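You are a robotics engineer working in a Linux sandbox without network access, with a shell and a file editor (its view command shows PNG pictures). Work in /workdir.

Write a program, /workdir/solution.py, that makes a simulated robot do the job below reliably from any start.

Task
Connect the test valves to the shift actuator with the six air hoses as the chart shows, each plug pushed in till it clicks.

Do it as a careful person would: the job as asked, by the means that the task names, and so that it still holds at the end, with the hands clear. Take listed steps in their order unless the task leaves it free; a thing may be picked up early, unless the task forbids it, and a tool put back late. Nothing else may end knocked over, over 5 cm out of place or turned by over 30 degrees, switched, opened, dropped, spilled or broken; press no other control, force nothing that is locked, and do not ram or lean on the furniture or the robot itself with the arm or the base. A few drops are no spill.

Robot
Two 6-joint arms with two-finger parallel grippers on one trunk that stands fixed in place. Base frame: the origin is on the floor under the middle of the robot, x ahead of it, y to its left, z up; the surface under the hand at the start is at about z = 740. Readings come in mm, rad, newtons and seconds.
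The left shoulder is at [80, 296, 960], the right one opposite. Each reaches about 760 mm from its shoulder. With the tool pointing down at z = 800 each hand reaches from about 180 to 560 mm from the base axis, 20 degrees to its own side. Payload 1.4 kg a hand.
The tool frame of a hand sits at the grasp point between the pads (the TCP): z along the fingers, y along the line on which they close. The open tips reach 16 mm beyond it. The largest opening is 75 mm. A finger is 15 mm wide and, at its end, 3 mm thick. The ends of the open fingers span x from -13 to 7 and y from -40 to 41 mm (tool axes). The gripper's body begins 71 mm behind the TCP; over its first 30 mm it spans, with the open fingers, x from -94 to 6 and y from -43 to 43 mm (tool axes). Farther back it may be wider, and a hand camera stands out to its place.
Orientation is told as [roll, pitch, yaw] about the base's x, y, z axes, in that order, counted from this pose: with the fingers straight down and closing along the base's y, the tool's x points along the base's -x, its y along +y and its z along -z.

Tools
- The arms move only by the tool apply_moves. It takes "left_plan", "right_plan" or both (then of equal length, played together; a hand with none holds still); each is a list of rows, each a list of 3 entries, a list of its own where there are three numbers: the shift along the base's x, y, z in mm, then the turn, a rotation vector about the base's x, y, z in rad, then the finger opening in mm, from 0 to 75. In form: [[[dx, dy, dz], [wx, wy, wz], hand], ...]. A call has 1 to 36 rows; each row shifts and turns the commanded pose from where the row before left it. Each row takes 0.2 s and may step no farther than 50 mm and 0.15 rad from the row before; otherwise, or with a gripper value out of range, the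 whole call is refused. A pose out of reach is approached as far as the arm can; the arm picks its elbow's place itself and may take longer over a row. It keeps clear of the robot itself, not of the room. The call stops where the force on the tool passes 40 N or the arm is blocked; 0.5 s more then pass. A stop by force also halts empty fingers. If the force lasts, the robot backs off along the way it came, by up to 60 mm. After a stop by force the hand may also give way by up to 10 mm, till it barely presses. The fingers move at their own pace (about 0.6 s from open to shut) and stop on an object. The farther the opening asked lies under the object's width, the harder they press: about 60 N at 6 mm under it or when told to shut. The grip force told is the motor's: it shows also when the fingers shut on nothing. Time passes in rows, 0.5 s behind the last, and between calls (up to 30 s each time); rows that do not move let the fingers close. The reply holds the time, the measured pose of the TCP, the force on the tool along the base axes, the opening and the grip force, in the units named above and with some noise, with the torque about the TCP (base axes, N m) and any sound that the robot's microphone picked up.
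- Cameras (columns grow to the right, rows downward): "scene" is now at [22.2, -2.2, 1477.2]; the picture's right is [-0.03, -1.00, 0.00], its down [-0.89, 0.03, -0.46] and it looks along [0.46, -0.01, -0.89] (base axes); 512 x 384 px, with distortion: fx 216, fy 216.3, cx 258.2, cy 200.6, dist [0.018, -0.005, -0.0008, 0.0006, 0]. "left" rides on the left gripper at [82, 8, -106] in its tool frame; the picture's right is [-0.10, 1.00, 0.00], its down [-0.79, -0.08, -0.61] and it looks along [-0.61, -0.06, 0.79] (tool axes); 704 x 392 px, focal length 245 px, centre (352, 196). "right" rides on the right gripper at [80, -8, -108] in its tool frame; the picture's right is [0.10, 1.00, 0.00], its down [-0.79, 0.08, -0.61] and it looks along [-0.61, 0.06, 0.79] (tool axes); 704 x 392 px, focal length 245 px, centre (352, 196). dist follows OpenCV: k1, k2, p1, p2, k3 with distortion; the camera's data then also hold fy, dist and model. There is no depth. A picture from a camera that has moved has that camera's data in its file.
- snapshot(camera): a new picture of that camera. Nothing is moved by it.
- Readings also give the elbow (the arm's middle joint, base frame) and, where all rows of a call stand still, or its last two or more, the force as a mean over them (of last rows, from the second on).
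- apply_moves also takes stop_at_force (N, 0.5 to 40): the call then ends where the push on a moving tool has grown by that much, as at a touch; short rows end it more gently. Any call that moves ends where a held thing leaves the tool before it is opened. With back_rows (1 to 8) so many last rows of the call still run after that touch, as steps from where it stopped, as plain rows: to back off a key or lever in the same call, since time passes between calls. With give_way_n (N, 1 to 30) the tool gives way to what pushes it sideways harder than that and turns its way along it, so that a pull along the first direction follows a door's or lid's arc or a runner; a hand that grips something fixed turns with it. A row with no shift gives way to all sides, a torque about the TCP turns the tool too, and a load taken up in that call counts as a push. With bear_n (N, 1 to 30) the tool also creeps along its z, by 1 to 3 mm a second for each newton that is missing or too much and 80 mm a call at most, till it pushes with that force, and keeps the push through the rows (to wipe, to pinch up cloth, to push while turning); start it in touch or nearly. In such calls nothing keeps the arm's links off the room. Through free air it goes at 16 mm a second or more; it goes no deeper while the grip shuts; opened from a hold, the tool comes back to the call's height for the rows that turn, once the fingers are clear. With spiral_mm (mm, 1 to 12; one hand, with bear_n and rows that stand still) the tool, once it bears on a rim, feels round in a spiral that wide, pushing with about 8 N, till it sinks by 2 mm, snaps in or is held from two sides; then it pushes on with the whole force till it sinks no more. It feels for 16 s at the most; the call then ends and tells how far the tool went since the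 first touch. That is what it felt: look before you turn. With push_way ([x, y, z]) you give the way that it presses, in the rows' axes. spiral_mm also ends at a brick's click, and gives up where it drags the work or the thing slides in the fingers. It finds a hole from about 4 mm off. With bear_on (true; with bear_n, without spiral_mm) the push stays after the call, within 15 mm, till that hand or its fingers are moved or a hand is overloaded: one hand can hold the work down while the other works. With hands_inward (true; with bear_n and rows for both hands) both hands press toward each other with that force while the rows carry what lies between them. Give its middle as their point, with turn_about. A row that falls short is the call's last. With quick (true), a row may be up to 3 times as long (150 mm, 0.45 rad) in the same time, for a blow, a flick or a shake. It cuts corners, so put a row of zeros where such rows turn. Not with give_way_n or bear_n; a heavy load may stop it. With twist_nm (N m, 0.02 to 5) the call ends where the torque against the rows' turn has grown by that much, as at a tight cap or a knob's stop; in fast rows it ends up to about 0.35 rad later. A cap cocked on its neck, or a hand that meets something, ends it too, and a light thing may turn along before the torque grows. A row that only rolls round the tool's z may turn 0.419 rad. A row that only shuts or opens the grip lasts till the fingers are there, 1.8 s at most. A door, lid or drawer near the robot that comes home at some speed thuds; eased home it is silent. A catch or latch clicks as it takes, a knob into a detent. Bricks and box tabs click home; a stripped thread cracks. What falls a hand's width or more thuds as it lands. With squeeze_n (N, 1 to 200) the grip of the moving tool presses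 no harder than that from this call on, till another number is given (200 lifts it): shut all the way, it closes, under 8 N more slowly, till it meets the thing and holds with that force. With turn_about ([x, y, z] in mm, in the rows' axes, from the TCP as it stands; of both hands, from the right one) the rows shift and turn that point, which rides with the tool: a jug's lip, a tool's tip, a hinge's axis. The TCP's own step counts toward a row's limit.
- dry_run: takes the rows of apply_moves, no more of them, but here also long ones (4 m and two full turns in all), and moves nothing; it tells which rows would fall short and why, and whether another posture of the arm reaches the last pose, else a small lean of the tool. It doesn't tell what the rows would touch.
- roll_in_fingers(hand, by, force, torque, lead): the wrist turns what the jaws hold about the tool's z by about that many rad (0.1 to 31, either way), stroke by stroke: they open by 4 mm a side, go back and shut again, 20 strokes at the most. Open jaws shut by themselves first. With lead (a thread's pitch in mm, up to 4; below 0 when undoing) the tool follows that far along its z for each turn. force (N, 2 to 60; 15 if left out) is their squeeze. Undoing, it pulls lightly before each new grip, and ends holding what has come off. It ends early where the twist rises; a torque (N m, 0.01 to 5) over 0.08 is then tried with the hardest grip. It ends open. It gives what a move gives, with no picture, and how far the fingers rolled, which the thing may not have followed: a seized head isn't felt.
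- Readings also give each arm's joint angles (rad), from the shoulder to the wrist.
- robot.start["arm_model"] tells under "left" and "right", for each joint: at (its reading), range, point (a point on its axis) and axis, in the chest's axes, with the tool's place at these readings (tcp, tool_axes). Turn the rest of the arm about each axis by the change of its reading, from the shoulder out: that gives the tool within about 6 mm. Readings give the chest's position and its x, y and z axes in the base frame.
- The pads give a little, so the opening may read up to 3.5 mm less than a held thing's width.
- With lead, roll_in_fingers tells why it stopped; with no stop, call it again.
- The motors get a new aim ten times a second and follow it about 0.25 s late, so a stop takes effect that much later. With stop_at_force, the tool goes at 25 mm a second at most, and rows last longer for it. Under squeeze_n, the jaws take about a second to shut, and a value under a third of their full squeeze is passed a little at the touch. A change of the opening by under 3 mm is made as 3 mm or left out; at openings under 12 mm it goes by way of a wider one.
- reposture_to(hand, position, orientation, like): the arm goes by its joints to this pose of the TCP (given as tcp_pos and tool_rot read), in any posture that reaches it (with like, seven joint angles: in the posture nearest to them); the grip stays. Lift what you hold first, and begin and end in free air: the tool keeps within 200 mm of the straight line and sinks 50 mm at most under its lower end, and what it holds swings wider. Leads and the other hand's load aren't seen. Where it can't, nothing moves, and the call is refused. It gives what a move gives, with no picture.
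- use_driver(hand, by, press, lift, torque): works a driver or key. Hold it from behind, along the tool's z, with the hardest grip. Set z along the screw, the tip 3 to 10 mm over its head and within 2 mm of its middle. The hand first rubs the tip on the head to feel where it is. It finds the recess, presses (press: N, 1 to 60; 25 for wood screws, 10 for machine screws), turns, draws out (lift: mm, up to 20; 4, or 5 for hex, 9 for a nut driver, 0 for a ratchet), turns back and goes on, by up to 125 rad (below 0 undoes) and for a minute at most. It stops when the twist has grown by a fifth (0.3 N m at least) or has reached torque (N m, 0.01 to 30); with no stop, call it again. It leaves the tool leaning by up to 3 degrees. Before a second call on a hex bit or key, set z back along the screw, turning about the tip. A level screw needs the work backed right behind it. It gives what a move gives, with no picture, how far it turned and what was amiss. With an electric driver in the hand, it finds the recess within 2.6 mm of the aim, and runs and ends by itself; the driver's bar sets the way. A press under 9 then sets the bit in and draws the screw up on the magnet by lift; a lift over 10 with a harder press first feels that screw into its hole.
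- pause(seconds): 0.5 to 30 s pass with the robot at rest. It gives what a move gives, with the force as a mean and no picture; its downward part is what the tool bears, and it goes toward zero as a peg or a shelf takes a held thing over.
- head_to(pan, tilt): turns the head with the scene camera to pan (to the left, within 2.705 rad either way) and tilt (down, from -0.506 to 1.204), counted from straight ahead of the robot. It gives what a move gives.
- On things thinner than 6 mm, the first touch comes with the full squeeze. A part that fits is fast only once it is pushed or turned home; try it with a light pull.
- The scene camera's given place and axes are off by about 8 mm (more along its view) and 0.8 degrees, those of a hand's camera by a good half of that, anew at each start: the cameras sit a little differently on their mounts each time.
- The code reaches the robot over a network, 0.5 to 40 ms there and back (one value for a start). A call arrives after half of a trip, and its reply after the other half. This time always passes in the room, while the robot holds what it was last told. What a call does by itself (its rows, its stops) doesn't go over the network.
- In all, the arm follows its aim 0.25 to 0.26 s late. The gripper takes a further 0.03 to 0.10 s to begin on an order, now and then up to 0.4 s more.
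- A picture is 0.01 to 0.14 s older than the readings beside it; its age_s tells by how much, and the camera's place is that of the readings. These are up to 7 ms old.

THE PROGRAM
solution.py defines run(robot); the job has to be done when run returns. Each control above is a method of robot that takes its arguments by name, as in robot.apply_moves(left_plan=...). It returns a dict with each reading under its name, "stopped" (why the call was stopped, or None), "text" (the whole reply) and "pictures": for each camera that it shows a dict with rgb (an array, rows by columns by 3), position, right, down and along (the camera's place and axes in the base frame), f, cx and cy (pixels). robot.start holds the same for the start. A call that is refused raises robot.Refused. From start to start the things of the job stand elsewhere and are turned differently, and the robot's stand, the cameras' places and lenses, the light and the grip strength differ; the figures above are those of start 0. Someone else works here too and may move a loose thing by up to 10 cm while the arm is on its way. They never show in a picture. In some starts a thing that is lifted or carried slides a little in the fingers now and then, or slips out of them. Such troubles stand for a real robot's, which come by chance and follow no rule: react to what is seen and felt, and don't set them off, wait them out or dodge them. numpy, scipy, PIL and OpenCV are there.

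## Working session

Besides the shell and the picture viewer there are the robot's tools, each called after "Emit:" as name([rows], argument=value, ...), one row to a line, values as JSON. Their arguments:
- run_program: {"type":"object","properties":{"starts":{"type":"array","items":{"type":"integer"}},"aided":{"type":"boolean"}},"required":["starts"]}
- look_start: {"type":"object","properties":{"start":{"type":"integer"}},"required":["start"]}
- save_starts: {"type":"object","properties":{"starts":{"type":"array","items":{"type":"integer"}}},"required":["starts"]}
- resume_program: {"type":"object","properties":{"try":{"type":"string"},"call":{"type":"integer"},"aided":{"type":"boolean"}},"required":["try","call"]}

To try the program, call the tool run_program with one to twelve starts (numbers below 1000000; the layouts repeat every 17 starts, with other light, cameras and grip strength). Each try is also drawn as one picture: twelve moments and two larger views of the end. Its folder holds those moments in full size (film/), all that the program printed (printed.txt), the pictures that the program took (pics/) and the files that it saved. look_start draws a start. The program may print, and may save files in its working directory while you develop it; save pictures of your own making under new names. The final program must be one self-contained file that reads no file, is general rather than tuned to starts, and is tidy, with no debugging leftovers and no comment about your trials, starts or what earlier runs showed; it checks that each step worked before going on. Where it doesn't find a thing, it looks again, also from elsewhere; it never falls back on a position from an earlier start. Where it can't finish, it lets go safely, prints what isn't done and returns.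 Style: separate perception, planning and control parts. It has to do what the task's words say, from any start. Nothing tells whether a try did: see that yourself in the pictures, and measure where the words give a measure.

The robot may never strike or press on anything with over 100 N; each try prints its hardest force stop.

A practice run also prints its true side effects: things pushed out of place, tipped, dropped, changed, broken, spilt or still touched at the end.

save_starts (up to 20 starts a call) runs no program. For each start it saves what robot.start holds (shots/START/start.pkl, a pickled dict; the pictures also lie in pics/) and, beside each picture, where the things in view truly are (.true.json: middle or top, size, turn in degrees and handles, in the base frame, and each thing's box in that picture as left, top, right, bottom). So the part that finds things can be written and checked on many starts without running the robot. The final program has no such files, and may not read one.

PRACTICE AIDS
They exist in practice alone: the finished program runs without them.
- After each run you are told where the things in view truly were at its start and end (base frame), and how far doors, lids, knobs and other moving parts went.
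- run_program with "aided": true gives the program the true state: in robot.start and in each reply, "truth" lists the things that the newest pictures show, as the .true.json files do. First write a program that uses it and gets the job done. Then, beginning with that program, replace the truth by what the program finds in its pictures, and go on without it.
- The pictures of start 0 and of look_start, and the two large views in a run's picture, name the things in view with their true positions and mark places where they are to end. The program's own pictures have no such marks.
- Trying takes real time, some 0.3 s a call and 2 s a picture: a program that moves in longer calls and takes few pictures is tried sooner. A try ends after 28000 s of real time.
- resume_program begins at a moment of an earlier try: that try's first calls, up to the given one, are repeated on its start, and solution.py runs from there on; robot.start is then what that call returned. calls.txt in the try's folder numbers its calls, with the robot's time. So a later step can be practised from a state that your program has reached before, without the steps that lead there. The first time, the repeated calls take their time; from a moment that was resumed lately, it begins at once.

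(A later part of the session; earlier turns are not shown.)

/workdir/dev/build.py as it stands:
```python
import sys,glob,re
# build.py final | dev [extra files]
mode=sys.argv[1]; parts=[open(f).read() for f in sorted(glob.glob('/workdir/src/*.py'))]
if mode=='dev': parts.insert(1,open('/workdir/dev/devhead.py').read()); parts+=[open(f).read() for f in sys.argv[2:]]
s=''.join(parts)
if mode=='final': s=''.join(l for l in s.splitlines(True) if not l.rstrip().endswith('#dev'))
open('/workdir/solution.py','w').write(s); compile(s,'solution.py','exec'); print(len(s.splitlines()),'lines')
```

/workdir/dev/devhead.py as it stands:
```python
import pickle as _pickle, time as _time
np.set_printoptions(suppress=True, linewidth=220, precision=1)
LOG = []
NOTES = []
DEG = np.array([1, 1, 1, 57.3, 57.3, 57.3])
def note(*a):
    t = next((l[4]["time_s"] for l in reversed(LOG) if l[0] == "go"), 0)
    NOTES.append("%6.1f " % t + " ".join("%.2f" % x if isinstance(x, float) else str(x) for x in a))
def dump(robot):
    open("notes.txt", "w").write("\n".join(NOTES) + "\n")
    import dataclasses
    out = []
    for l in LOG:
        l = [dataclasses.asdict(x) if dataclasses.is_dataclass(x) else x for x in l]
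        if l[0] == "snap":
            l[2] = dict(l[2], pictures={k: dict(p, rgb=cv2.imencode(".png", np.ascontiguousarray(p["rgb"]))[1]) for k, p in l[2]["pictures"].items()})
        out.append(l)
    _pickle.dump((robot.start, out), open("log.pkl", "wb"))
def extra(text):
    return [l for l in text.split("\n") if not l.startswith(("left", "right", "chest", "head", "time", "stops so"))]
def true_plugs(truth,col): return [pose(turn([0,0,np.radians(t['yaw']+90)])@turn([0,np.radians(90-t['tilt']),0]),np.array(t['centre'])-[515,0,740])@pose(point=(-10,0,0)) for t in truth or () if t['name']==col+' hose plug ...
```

View /workdir/v/m.png

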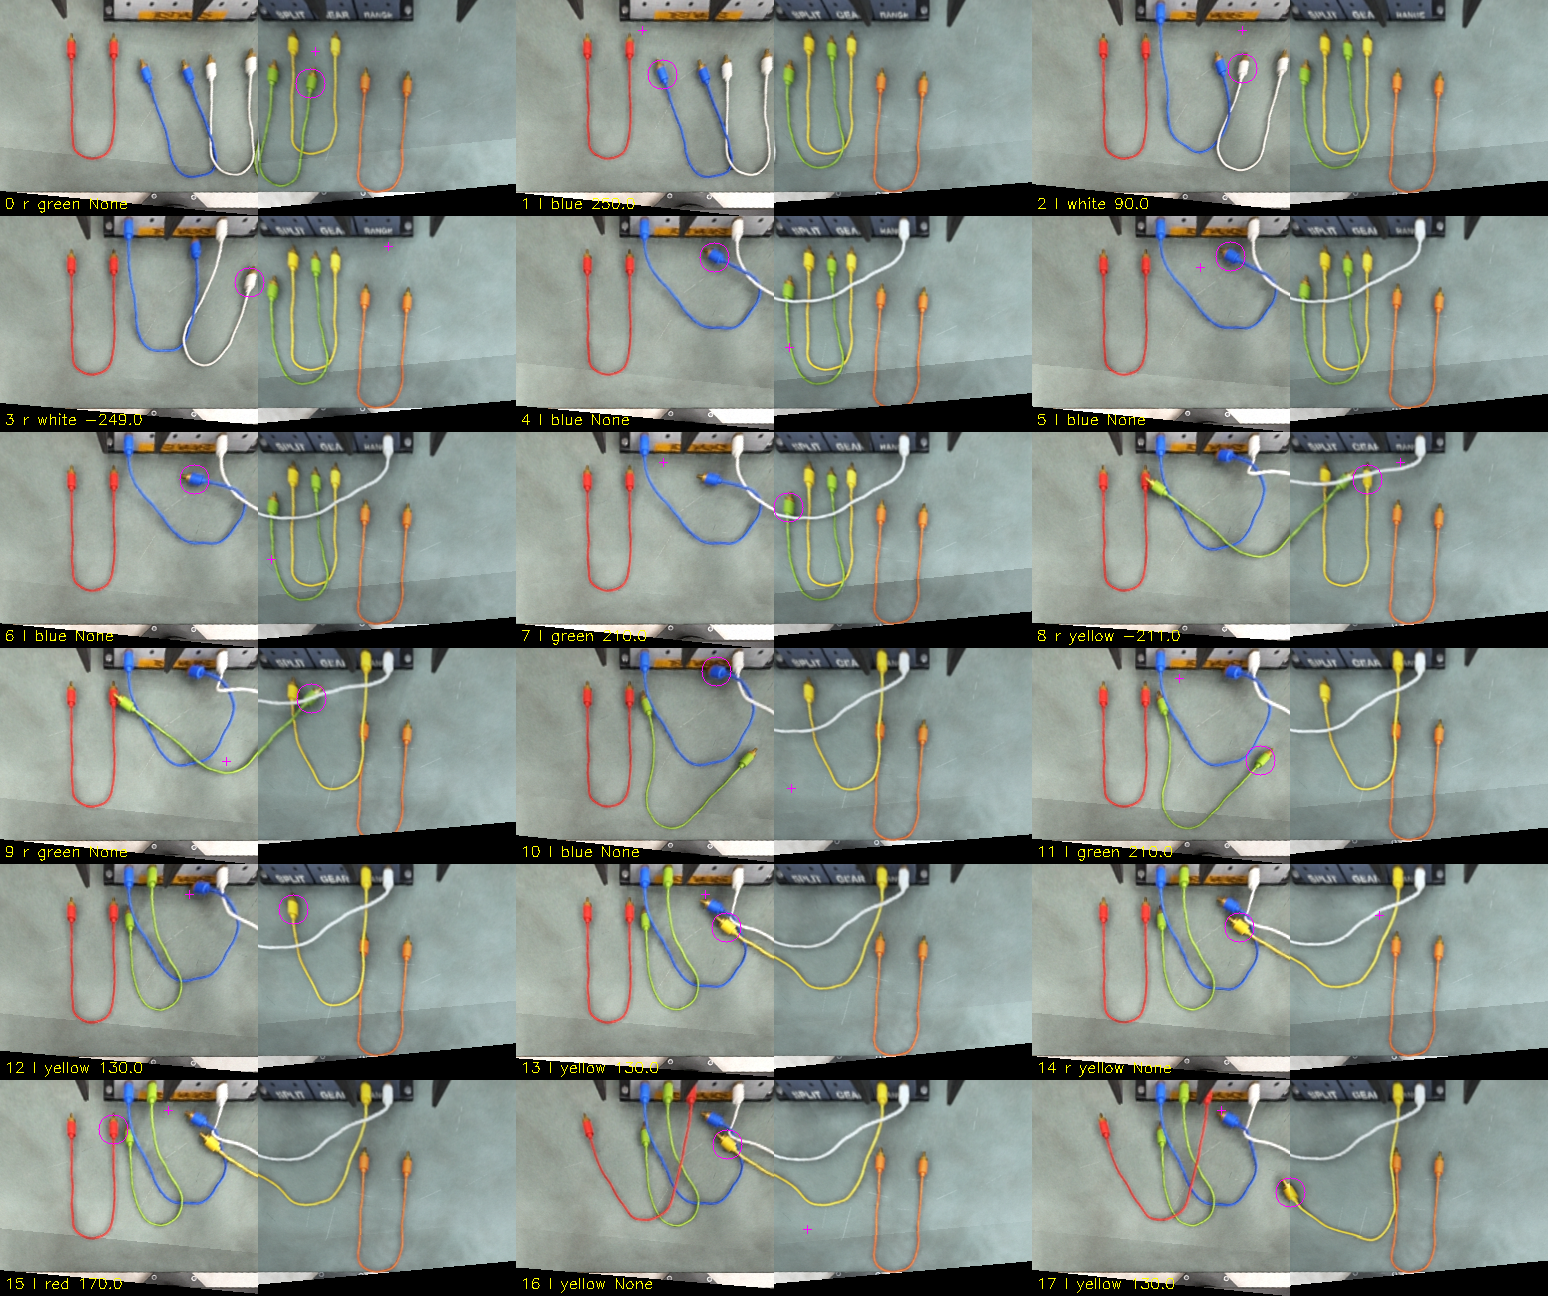

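```bash
cd /workdir && python dev/build.py final && wc -l solution.py && grep -c '#dev' solution.py; python -c "import ast;ast.parse(open('solution.py').read())"; grep -n "open(\|pickle\|truth" solution.py | head; ls runs | tail -5; cp solution.py dev/solution_final_040.py
```

```text
2003 lines
2003 solution.py
0
039_start382
039_start388
039_start491
039_start508
039_start525
```

Emit:
run_program(starts=[680,681,682,683,684,685,686,687,688])

```text
start 680: the program ran to its end; ended at 1247 s after 715 calls; force stops 0; side effects: none; picture: runs/040_start680/film.png
truly, at the start (base frame, mm): blue air hose middle [344.0, 191.0, 743.0]; blue hose plug middle [475.0, 220.0, 748.0], turned -95.0 degrees; blue hose plug middle [468.0, 140.0, 748.0], turned -95.0 degrees; green air hose middle [303.0, -62.0, 744.0]; green hose plug middle [430.0, -28.0, 748.0], turned -95.0 degrees; green hose plug middle [429.0, -108.0, 748.0], turned -92.0 degrees; red air hose middle [388.0, 360.0, 743.0]; red hose plug middle [506.0, 423.0, 748.0], turned -79.0 degrees; red hose plug middle [521.0, 344.0, 748.0], turned -79.0 degrees; yellow air hose middle [332.0, -168.0, 743.0]; yellow hose plug middle [464.0, -149.0, 748.0], turned -99.0 degrees; yellow hose plug middle [452.0, -228.0, 748.0], turned -99.0 degrees; white air hose middle [327.0, 12.0, 744.0]; white hose plug middle [435.0, 89.0, 748.0], turned -71.0 degrees; white hose plug middle [460.0, 13.0, 748.0], turned -77.0 degrees; orange air hose middle [251.0, -400.0, 743.0]
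truly, at the end (base frame, mm): blue air hose middle [409.0, 100.0, 757.0]; blue hose plug middle [508.0, 250.0, 780.0], turned -90.0 degrees; blue hose plug middle [508.0, -51.0, 780.0], turned -91.0 degrees; green air hose middle [423.0, 41.0, 760.0]; green hose plug middle [508.0, 210.0, 780.0], turned -89.0 degrees; green hose plug middle [508.0, -131.0, 780.0], turned -91.0 degrees; red air hose middle [408.0, 43.0, 771.0]; red hose plug middle [508.0, -89.0, 780.0], turned -90.0 degrees; red hose plug middle [508.0, 170.0, 780.0], turned -90.0 degrees; yellow air hose middle [432.0, -45.0, 765.0]; yellow hose plug middle [508.0, 130.0, 780.0], turned -90.0 degrees; yellow hose plug middle [508.0, -211.0, 780.0], turned -90.0 degrees; white air hose middle [424.0, -79.0, 758.0]; white hose plug middle [508.0, 90.0, 780.0], turned -89.0 degrees; white hose plug middle [508.0, -249.0, 780.0], turned -90.0 degrees; orange air hose middle [412.0, -65.0, 766.0]
All six hoses are connected.

start 681: the program ran to its end; ended at 960 s after 587 calls; force stops 0; side effects: none; picture: runs/040_start681/film.png
truly, at the start (base frame, mm): blue air hose middle [319.0, 184.0, 743.0]; blue hose plug middle [449.0, 216.0, 748.0], turned -94.0 degrees; blue hose plug middle [444.0, 136.0, 748.0], turned -94.0 degrees; green air hose middle [347.0, 23.0, 743.0]; green hose plug middle [477.0, 54.0, 748.0], turned -94.0 degrees; green hose plug middle [471.0, -26.0, 748.0], turned -94.0 degrees; red air hose middle [434.0, 317.0, 743.0]; red hose plug middle [517.0, 421.0, 748.0], turned -56.0 degrees; red hose plug middle [562.0, 355.0, 748.0], turned -56.0 degrees; yellow air hose middle [268.0, -106.0, 743.0]; yellow hose plug middle [400.0,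 -82.0, 748.0], turned -97.0 degrees; yellow hose plug middle [390.0, -162.0, 748.0], turned -97.0 degrees; white air hose middle [251.0, 148.0, 744.0]; white hose plug middle [381.0, 177.0, 748.0], turned -95.0 degrees; white hose plug middle [374.0, 98.0, 748.0], turned -95.0 degrees; orange air hose middle [256.0, -369.0, 743.0]
truly, at the end (base frame, mm): blue air hose middle [409.0, 99.0, 757.0]; blue hose plug middle [508.0, 250.0, 780.0], turned -90.0 degrees; blue hose plug middle [508.0, -51.0, 780.0], turned -90.0 degrees; green air hose middle [424.0, 40.0, 759.0]; green hose plug middle [508.0, 210.0, 780.0], turned -89.0 degrees; green hose plug middle [508.0, -131.0, 780.0], turned -90.0 degrees; red air hose middle [409.0, 43.0, 772.0]; red hose plug middle [508.0, -89.0, 780.0], turned -90.0 degrees; red hose plug middle [508.0, 170.0, 780.0], turned -90.0 degrees; yellow air hose middle [456.0, -68.0, 774.0]; yellow hose plug middle [508.0, 129.0, 780.0], turned -89.0 degrees; yellow hose plug middle [508.0, -211.0, 779.0], turned -90.0 degrees; white air hose middle [422.0, -75.0, 757.0]; white hose plug middle [508.0, 90.0, 780.0], turned -90.0 degrees; white hose plug middle [508.0, -249.0, 780.0], turned -90.0 degrees; orange air hose middle [407.0, -63.0, 773.0]
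All six hoses are connected.

start 682: the program ran to its end; ended at 1687 s after 774 calls; force stops 0; side effects: none; picture: runs/040_start682/film.png
truly, at the start (base frame, mm): blue air hose middle [301.0, 136.0, 744.0]; blue hose plug middle [421.0, 216.0, 748.0], turned -70.0 degrees; blue hose plug middle [420.0, 137.0, 748.0], turned -70.0 degrees; green air hose middle [287.0, -45.0, 744.0]; green hose plug middle [420.0, -29.0, 748.0], turned -98.0 degrees; green hose plug middle [406.0, -103.0, 748.0], turned -101.0 degrees; red air hose middle [341.0, 315.0, 743.0]; red hose plug middle [469.0, 355.0, 748.0], turned -90.0 degrees; red hose plug middle [469.0, 275.0, 748.0], turned -90.0 degrees; yellow air hose middle [348.0, -102.0, 743.0]; yellow hose plug middle [477.0, -67.0, 748.0], turned -93.0 degrees; yellow hose plug middle [474.0, -147.0, 748.0], turned -93.0 degrees; white air hose middle [307.0, 48.0, 744.0]; white hose plug middle [429.0, 91.0, 748.0], turned -86.0 degrees; white hose plug middle [440.0, 15.0, 748.0], turned -90.0 degrees; orange air hose middle [275.0, -233.0, 743.0]
truly, at the end (base frame, mm): blue air hose middle [397.0, 131.0, 757.0]; blue hose plug middle [508.0, 250.0, 780.0], turned -90.0 degrees; blue hose plug middle [475.0, 118.0, 751.0], turned -29.0 degrees; green air hose middle [353.0, -121.0, 749.0]; green hose plug middle [424.0, -24.0, 748.0], turned -73.0 degrees; green hose plug middle [508.0, -131.0, 780.0], turned -90.0 degrees; red air hose middle [341.0, 315.0, 743.0]; red hose plug middle [469.0, 355.0, 748.0], turned -90.0 degrees; red hose plug middle [469.0, 275.0, 748.0], turned -90.0 degrees; yellow air hose middle [401.0, -211.0, 751.0]; yellow hose plug middle [456.0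, -54.0, 748.0], turned -27.0 degrees; yellow hose plug middle [508.0, -211.0, 780.0], turned -89.0 degrees; white air hose middle [422.0, -75.0, 766.0]; white hose plug middle [508.0, 90.0, 780.0], turned -90.0 degrees; white hose plug middle [508.0, -249.0, 780.0], turned -90.0 degrees; orange air hose middle [375.0, -266.0, 751.0]
Not seen to be connected: valve 2, valve 3, valve 4, valve 6, SPLIT A, SPLIT B

start 683: the program ran to its end; ended at 726 s after 422 calls; force stops 0; side effects: none; picture: runs/040_start683/film.png
truly, at the start (base frame, mm): blue air hose middle [293.0, 80.0, 744.0]; blue hose plug middle [410.0, 144.0, 748.0], turned -84.0 degrees; blue hose plug middle [425.0, 64.0, 748.0], turned -81.0 degrees; green air hose middle [281.0, -95.0, 743.0]; green hose plug middle [380.0, -5.0, 748.0], turned -65.0 degrees; green hose plug middle [414.0, -78.0, 748.0], turned -65.0 degrees; red air hose middle [352.0, 379.0, 743.0]; red hose plug middle [485.0, 391.0, 748.0], turned -102.0 degrees; red hose plug middle [468.0, 312.0, 748.0], turned -102.0 degrees; yellow air hose middle [250.0, -207.0, 743.0]; yellow hose plug middle [367.0, -142.0, 748.0], turned -78.0 degrees; yellow hose plug middle [383.0, -220.0, 748.0], turned -78.0 degrees; white air hose middle [303.0, 155.0, 743.0]; white hose plug middle [435.0, 180.0, 748.0], turned -98.0 degrees; white hose plug middle [423.0, 102.0, 748.0], turned -89.0 degrees; orange air hose middle [346.0, -361.0, 743.0]
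truly, at the end (base frame, mm): blue air hose middle [409.0, 101.0, 758.0]; blue hose plug middle [508.0, 250.0, 780.0], turned -90.0 degrees; blue hose plug middle [508.0, -51.0, 780.0], turned -90.0 degrees; green air hose middle [424.0, 38.0, 760.0]; green hose plug middle [508.0, 210.0, 780.0], turned -90.0 degrees; green hose plug middle [508.0, -131.0, 780.0], turned -90.0 degrees; red air hose middle [417.0, 48.0, 767.0]; red hose plug middle [508.0, -89.0, 780.0], turned -90.0 degrees; red hose plug middle [508.0, 170.0, 780.0], turned -90.0 degrees; yellow air hose middle [422.0, -40.0, 771.0]; yellow hose plug middle [508.0, 130.0, 780.0], turned -90.0 degrees; yellow hose plug middle [508.0, -211.0, 780.0], turned -90.0 degrees; white air hose middle [423.0, -79.0, 759.0]; white hose plug middle [508.0, 90.0, 780.0], turned -90.0 degrees; white hose plug middle [508.0, -249.0, 780.0], turned -90.0 degrees; orange air hose middle [405.0, -63.0, 773.0]
All six hoses are connected.

start 684: the program ran to its end; ended at 885 s after 549 calls; force stops 0; side effects: none; picture: runs/040_start684/film.png
truly, at the start (base frame, mm): blue air hose middle [331.0, 97.0, 743.0]; blue hose plug middle [459.0, 135.0, 748.0], turned -91.0 degrees; blue hose plug middle [457.0, 55.0, 748.0], turned -91.0 degrees; green air hose middle [343.0, -78.0, 743.0]; green hose plug middle [464.0, -22.0, 748.0], turned -82.0 degrees; green hose plug middle [474.0, -101.0, 748.0], turned -82.0 degrees; red air hose middle [263.0, 339.0, 743.0]; red hose plug middle [396.0, 346.0, 748.0], turned -105.0 degrees; red hose plug middle [376.0, 268.0, 748.0], turned -104.0 degrees; yellow air hose middle [314.0, -198.0, 743.0]; yellow hose plug middle [436.0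, -145.0, 748.0], turned -84.0 degrees; yellow hose plug middle [444.0, -225.0, 748.0], turned -84.0 degrees; white air hose middle [333.0, 153.0, 744.0]; white hose plug middle [466.0, 171.0, 748.0], turned -101.0 degrees; white hose plug middle [451.0, 92.0, 748.0], turned -100.0 degrees; orange air hose middle [329.0, -353.0, 743.0]
truly, at the end (base frame, mm): blue air hose middle [409.0, 98.0, 757.0]; blue hose plug middle [508.0, 250.0, 780.0], turned -90.0 degrees; blue hose plug middle [508.0, -51.0, 780.0], turned -90.0 degrees; green air hose middle [439.0, 32.0, 764.0]; green hose plug middle [506.0, 210.0, 780.0], turned -91.0 degrees; green hose plug middle [508.0, -131.0, 780.0], turned -91.0 degrees; red air hose middle [410.0, 42.0, 771.0]; red hose plug middle [508.0, -89.0, 780.0], turned -90.0 degrees; red hose plug middle [508.0, 170.0, 780.0], turned -90.0 degrees; yellow air hose middle [423.0, -40.0, 757.0]; yellow hose plug middle [508.0, 130.0, 780.0], turned -90.0 degrees; yellow hose plug middle [508.0, -211.0, 780.0], turned -90.0 degrees; white air hose middle [423.0, -81.0, 761.0]; white hose plug middle [508.0, 90.0, 780.0], turned -90.0 degrees; white hose plug middle [508.0, -249.0, 780.0], turned -91.0 degrees; orange air hose middle [406.0, -63.0, 772.0]
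All six hoses are connected.

start 685: the program ran to its end; ended at 842 s after 491 calls; force stops 0; side effects: none; picture: runs/040_start685/film.png
truly, at the start (base frame, mm): blue air hose middle [285.0, 169.0, 744.0]; blue hose plug middle [411.0, 215.0, 748.0], turned -87.0 degrees; blue hose plug middle [414.0, 137.0, 748.0], turned -91.0 degrees; green air hose middle [321.0, -82.0, 743.0]; green hose plug middle [446.0, -33.0, 748.0], turned -86.0 degrees; green hose plug middle [451.0, -113.0, 748.0], turned -86.0 degrees; red air hose middle [361.0, 373.0, 743.0]; red hose plug middle [494.0, 358.0, 748.0], turned -114.0 degrees; red hose plug middle [461.0, 285.0, 748.0], turned -114.0 degrees; yellow air hose middle [301.0, -200.0, 743.0]; yellow hose plug middle [427.0, -155.0, 748.0], turned -87.0 degrees; yellow hose plug middle [430.0, -235.0, 748.0], turned -87.0 degrees; white air hose middle [287.0, 75.0, 744.0]; white hose plug middle [420.0, 87.0, 748.0], turned -99.0 degrees; white hose plug middle [404.0, 9.0, 748.0], turned -101.0 degrees; orange air hose middle [308.0, -355.0, 743.0]
truly, at the end (base frame, mm): blue air hose middle [447.0, 66.0, 759.0]; blue hose plug middle [508.0, 249.0, 780.0], turned -89.0 degrees; blue hose plug middle [508.0, -51.0, 780.0], turned -90.0 degrees; green air hose middle [424.0, 39.0, 758.0]; green hose plug middle [508.0, 210.0, 780.0], turned -90.0 degrees; green hose plug middle [508.0, -131.0, 780.0], turned -90.0 degrees; red air hose middle [410.0, 42.0, 770.0]; red hose plug middle [508.0, -89.0, 780.0], turned -90.0 degrees; red hose plug middle [508.0, 170.0, 780.0], turned -90.0 degrees; yellow air hose middle [423.0, -40.0, 757.0]; yellow hose plug middle [508.0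, 130.0, 780.0], turned -90.0 degrees; yellow hose plug middle [508.0, -211.0, 780.0], turned -90.0 degrees; white air hose middle [449.0, -72.0, 772.0]; white hose plug middle [508.0, -249.0, 780.0], turned -92.0 degrees; white hose plug middle [508.0, 89.0, 780.0], turned -88.0 degrees; orange air hose middle [406.0, -62.0, 774.0]
All six hoses are connected.

start 686: the program ran to its end; ended at 745 s after 454 calls; force stops 0; side effects: none; picture: runs/040_start686/film.png
truly, at the start (base frame, mm): blue air hose middle [276.0, 212.0, 743.0]; blue hose plug middle [407.0, 235.0, 748.0], turned -98.0 degrees; blue hose plug middle [397.0, 156.0, 748.0], turned -98.0 degrees; green air hose middle [253.0, 57.0, 743.0]; green hose plug middle [386.0, 65.0, 748.0], turned -104.0 degrees; green hose plug middle [367.0, -12.0, 748.0], turned -104.0 degrees; red air hose middle [327.0, 399.0, 743.0]; red hose plug middle [460.0, 401.0, 748.0], turned -107.0 degrees; red hose plug middle [437.0, 324.0, 748.0], turned -107.0 degrees; yellow air hose middle [341.0, -66.0, 743.0]; yellow hose plug middle [474.0, -55.0, 748.0], turned -103.0 degrees; yellow hose plug middle [457.0, -133.0, 748.0], turned -103.0 degrees; white air hose middle [343.0, 96.0, 744.0]; white hose plug middle [468.0, 144.0, 748.0], turned -90.0 degrees; white hose plug middle [468.0, 64.0, 748.0], turned -90.0 degrees; orange air hose middle [335.0, -256.0, 743.0]
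truly, at the end (base frame, mm): blue air hose middle [437.0, 123.0, 765.0]; blue hose plug middle [508.0, 250.0, 780.0], turned -90.0 degrees; blue hose plug middle [508.0, -51.0, 780.0], turned -91.0 degrees; green air hose middle [423.0, 39.0, 761.0]; green hose plug middle [508.0, 210.0, 780.0], turned -89.0 degrees; green hose plug middle [508.0, -131.0, 780.0], turned -90.0 degrees; red air hose middle [408.0, 43.0, 769.0]; red hose plug middle [508.0, -89.0, 780.0], turned -90.0 degrees; red hose plug middle [508.0, 170.0, 780.0], turned -90.0 degrees; yellow air hose middle [425.0, -44.0, 759.0]; yellow hose plug middle [508.0, 130.0, 780.0], turned -89.0 degrees; yellow hose plug middle [508.0, -211.0, 780.0], turned -90.0 degrees; white air hose middle [426.0, -76.0, 760.0]; white hose plug middle [508.0, 90.0, 780.0], turned -90.0 degrees; white hose plug middle [508.0, -249.0, 780.0], turned -91.0 degrees; orange air hose middle [406.0, -63.0, 772.0]
All six hoses are connected.

start 687: the program ran to its end; ended at 797 s after 475 calls; force stops 0; side effects: none; picture: runs/040_start687/film.png
truly, at the start (base frame, mm): blue air hose middle [342.0, 203.0, 743.0]; blue hose plug middle [475.0, 216.0, 748.0], turned -102.0 degrees; blue hose plug middle [458.0, 137.0, 748.0], turned -102.0 degrees; green air hose middle [319.0, -10.0, 744.0]; green hose plug middle [445.0, -24.0, 748.0], turned -115.0 degrees; green hose plug middle [427.0, -95.0, 748.0], turned -114.0 degrees; red air hose middle [380.0, 387.0, 743.0]; red hose plug middle [505.0, 340.0, 748.0], turned -128.0 degrees; red hose plug middle [456.0, 277.0, 748.0], turned -128.0 degrees; yellow air hose middle [341.0, -200.0, 743.0]; yellow hose plug middle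 [462.0, -143.0, 748.0], turned -83.0 degrees; yellow hose plug middle [472.0, -223.0, 748.0], turned -83.0 degrees; white air hose middle [335.0, 74.0, 744.0]; white hose plug middle [466.0, 98.0, 748.0], turned -95.0 degrees; white hose plug middle [457.0, 19.0, 748.0], turned -100.0 degrees; orange air hose middle [320.0, -360.0, 743.0]
truly, at the end (base frame, mm): blue air hose middle [409.0, 99.0, 757.0]; blue hose plug middle [508.0, 250.0, 780.0], turned -90.0 degrees; blue hose plug middle [508.0, -51.0, 780.0], turned -90.0 degrees; green air hose middle [423.0, 40.0, 762.0]; green hose plug middle [508.0, 210.0, 780.0], turned -90.0 degrees; green hose plug middle [508.0, -131.0, 780.0], turned -90.0 degrees; red air hose middle [408.0, 44.0, 771.0]; red hose plug middle [508.0, -89.0, 780.0], turned -90.0 degrees; red hose plug middle [508.0, 170.0, 780.0], turned -90.0 degrees; yellow air hose middle [422.0, -42.0, 761.0]; yellow hose plug middle [508.0, 130.0, 780.0], turned -89.0 degrees; yellow hose plug middle [508.0, -211.0, 780.0], turned -90.0 degrees; white air hose middle [423.0, -78.0, 758.0]; white hose plug middle [508.0, 90.0, 780.0], turned -90.0 degrees; white hose plug middle [508.0, -249.0, 780.0], turned -91.0 degrees; orange air hose middle [412.0, -65.0, 765.0]
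All six hoses are connected.

start 688: the program ran to its end; ended at 882 s after 495 calls; force stops 0; side effects: none; picture: runs/040_start688/film.png
truly, at the start (base frame, mm): blue air hose middle [345.0, 252.0, 743.0]; blue hose plug middle [465.0, 311.0, 748.0], turned -80.0 degrees; blue hose plug middle [477.0, 232.0, 748.0], turned -81.0 degrees; green air hose middle [252.0, 17.0, 743.0]; green hose plug middle [383.0, 39.0, 748.0], turned -98.0 degrees; green hose plug middle [372.0, -40.0, 748.0], turned -98.0 degrees; red air hose middle [419.0, 354.0, 743.0]; red hose plug middle [538.0, 414.0, 748.0], turned -81.0 degrees; red hose plug middle [551.0, 335.0, 748.0], turned -81.0 degrees; yellow air hose middle [355.0, -137.0, 744.0]; yellow hose plug middle [475.0, -69.0, 748.0], turned -106.0 degrees; yellow hose plug middle [453.0, -146.0, 748.0], turned -106.0 degrees; white air hose middle [293.0, 127.0, 743.0]; white hose plug middle [412.0, 187.0, 748.0], turned -81.0 degrees; white hose plug middle [424.0, 108.0, 748.0], turned -81.0 degrees; orange air hose middle [270.0, -274.0, 743.0]
truly, at the end (base frame, mm): blue air hose middle [444.0, 102.0, 769.0]; blue hose plug middle [508.0, -51.0, 780.0], turned -90.0 degrees; blue hose plug middle [508.0, 250.0, 780.0], turned -90.0 degrees; green air hose middle [425.0, 39.0, 758.0]; green hose plug middle [508.0, 210.0, 780.0], turned -90.0 degrees; green hose plug middle [508.0, -131.0, 780.0], turned -90.0 degrees; red air hose middle [443.0, 54.0, 780.0]; red hose plug middle [508.0, -89.0, 780.0], turned -90.0 degrees; red hose plug middle [508.0, 170.0, 780.0], turned -90.0 degrees; yellow air hose middle [432.0, -46.0, 761.0]; yellow hose plug middle [508.0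, 130.0, 780.0], turned -90.0 degrees; yellow hose plug middle [508.0, -211.0, 780.0], turned -90.0 degrees; white air hose middle [470.0, -69.0, 788.0]; white hose plug middle [508.0, -249.0, 780.0], turned -91.0 degrees; white hose plug middle [508.0, 90.0, 780.0], turned -90.0 degrees; orange air hose middle [392.0, -60.0, 759.0]
All six hoses are connected.
```

View /workdir/runs/040_start682/film.png

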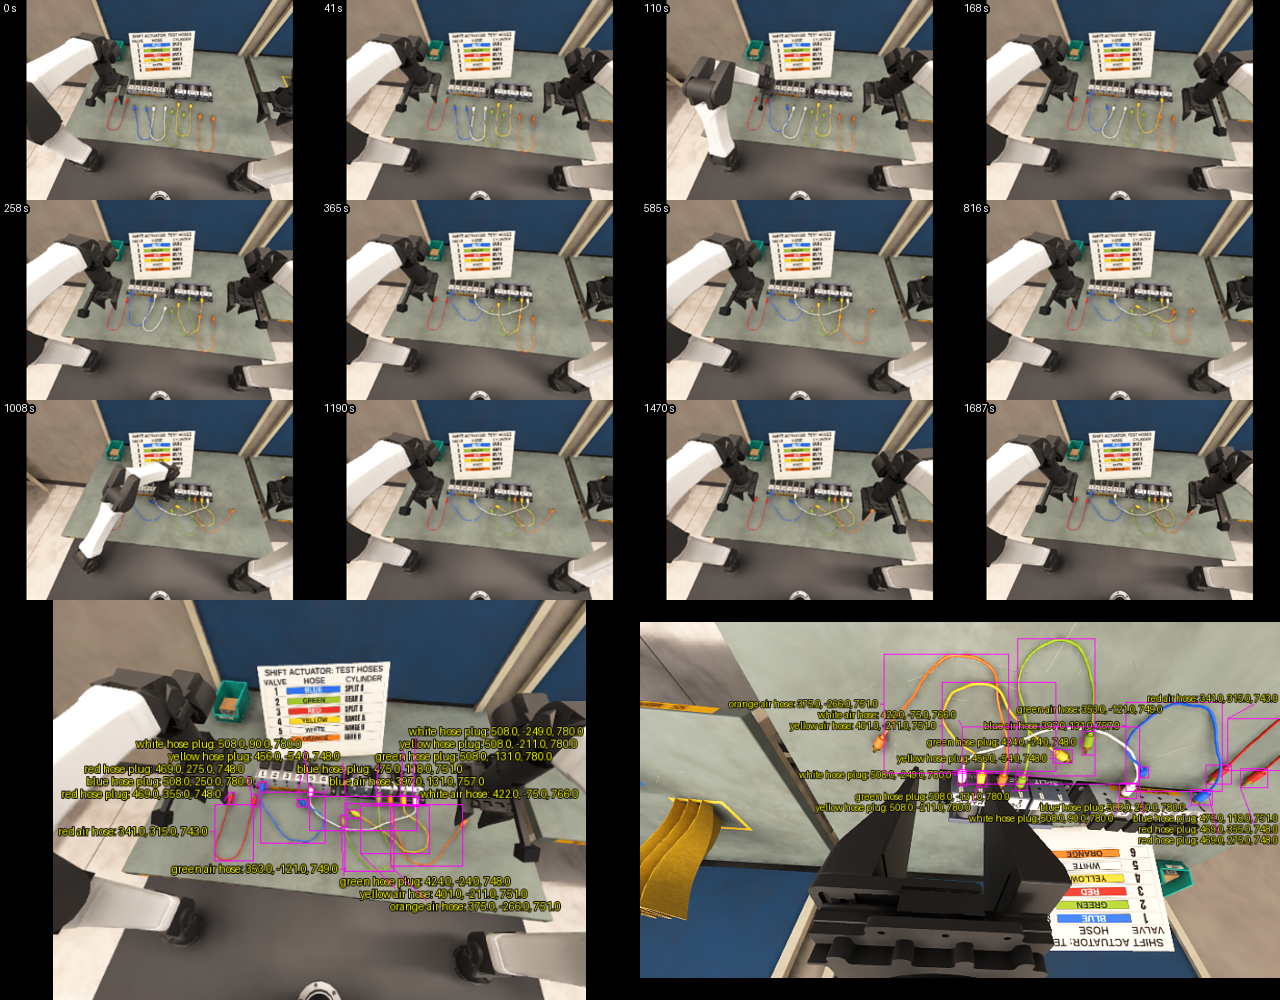

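```bash
cd /workdir && ls runs/040_start682 && cat runs/040_start682/printed.txt | head -30 && ls runs/040_start682/pics | wc -l && head -30 runs/040_start682/calls.txt && wc -l src/*.py
```

```text
calls.txt
film
film.png
pics
printed.txt
solution.py
Not seen to be connected: valve 2, valve 3, valve 4, valve 6, SPLIT A, SPLIT B
562
1 2.9 s apply_moves
2 4.8 s apply_moves
3 4.8 s snapshot
4 7.7 s apply_moves
5 7.8 s snapshot
6 10.7 s apply_moves
7 10.8 s snapshot
8 13.9 s apply_moves
9 13.9 s snapshot
10 14.0 s snapshot
11 16.3 s apply_moves
12 16.3 s snapshot
13 19.5 s apply_moves
14 19.5 s snapshot
15 22.2 s apply_moves
16 22.2 s snapshot
17 25.6 s apply_moves
18 25.6 s snapshot
19 25.6 s snapshot
20 29.6 s apply_moves
21 29.6 s snapshot
22 33.5 s apply_moves
23 37.3 s apply_moves
24 37.3 s snapshot
25 41.2 s apply_moves
26 45.1 s apply_moves
27 45.2 s snapshot
28 48.7 s apply_moves
29 52.6 s apply_moves
30 52.6 s snapshot
   111 src/a_head.py
   222 src/b_face.py
   109 src/b_rig.py
   322 src/c_plug.py
    71 src/c_trail.py
   502 src/d_plan.py
   239 src/e_arm.py
   275 src/f_hand.py
   186 src/g_job.py
  2037 total
```

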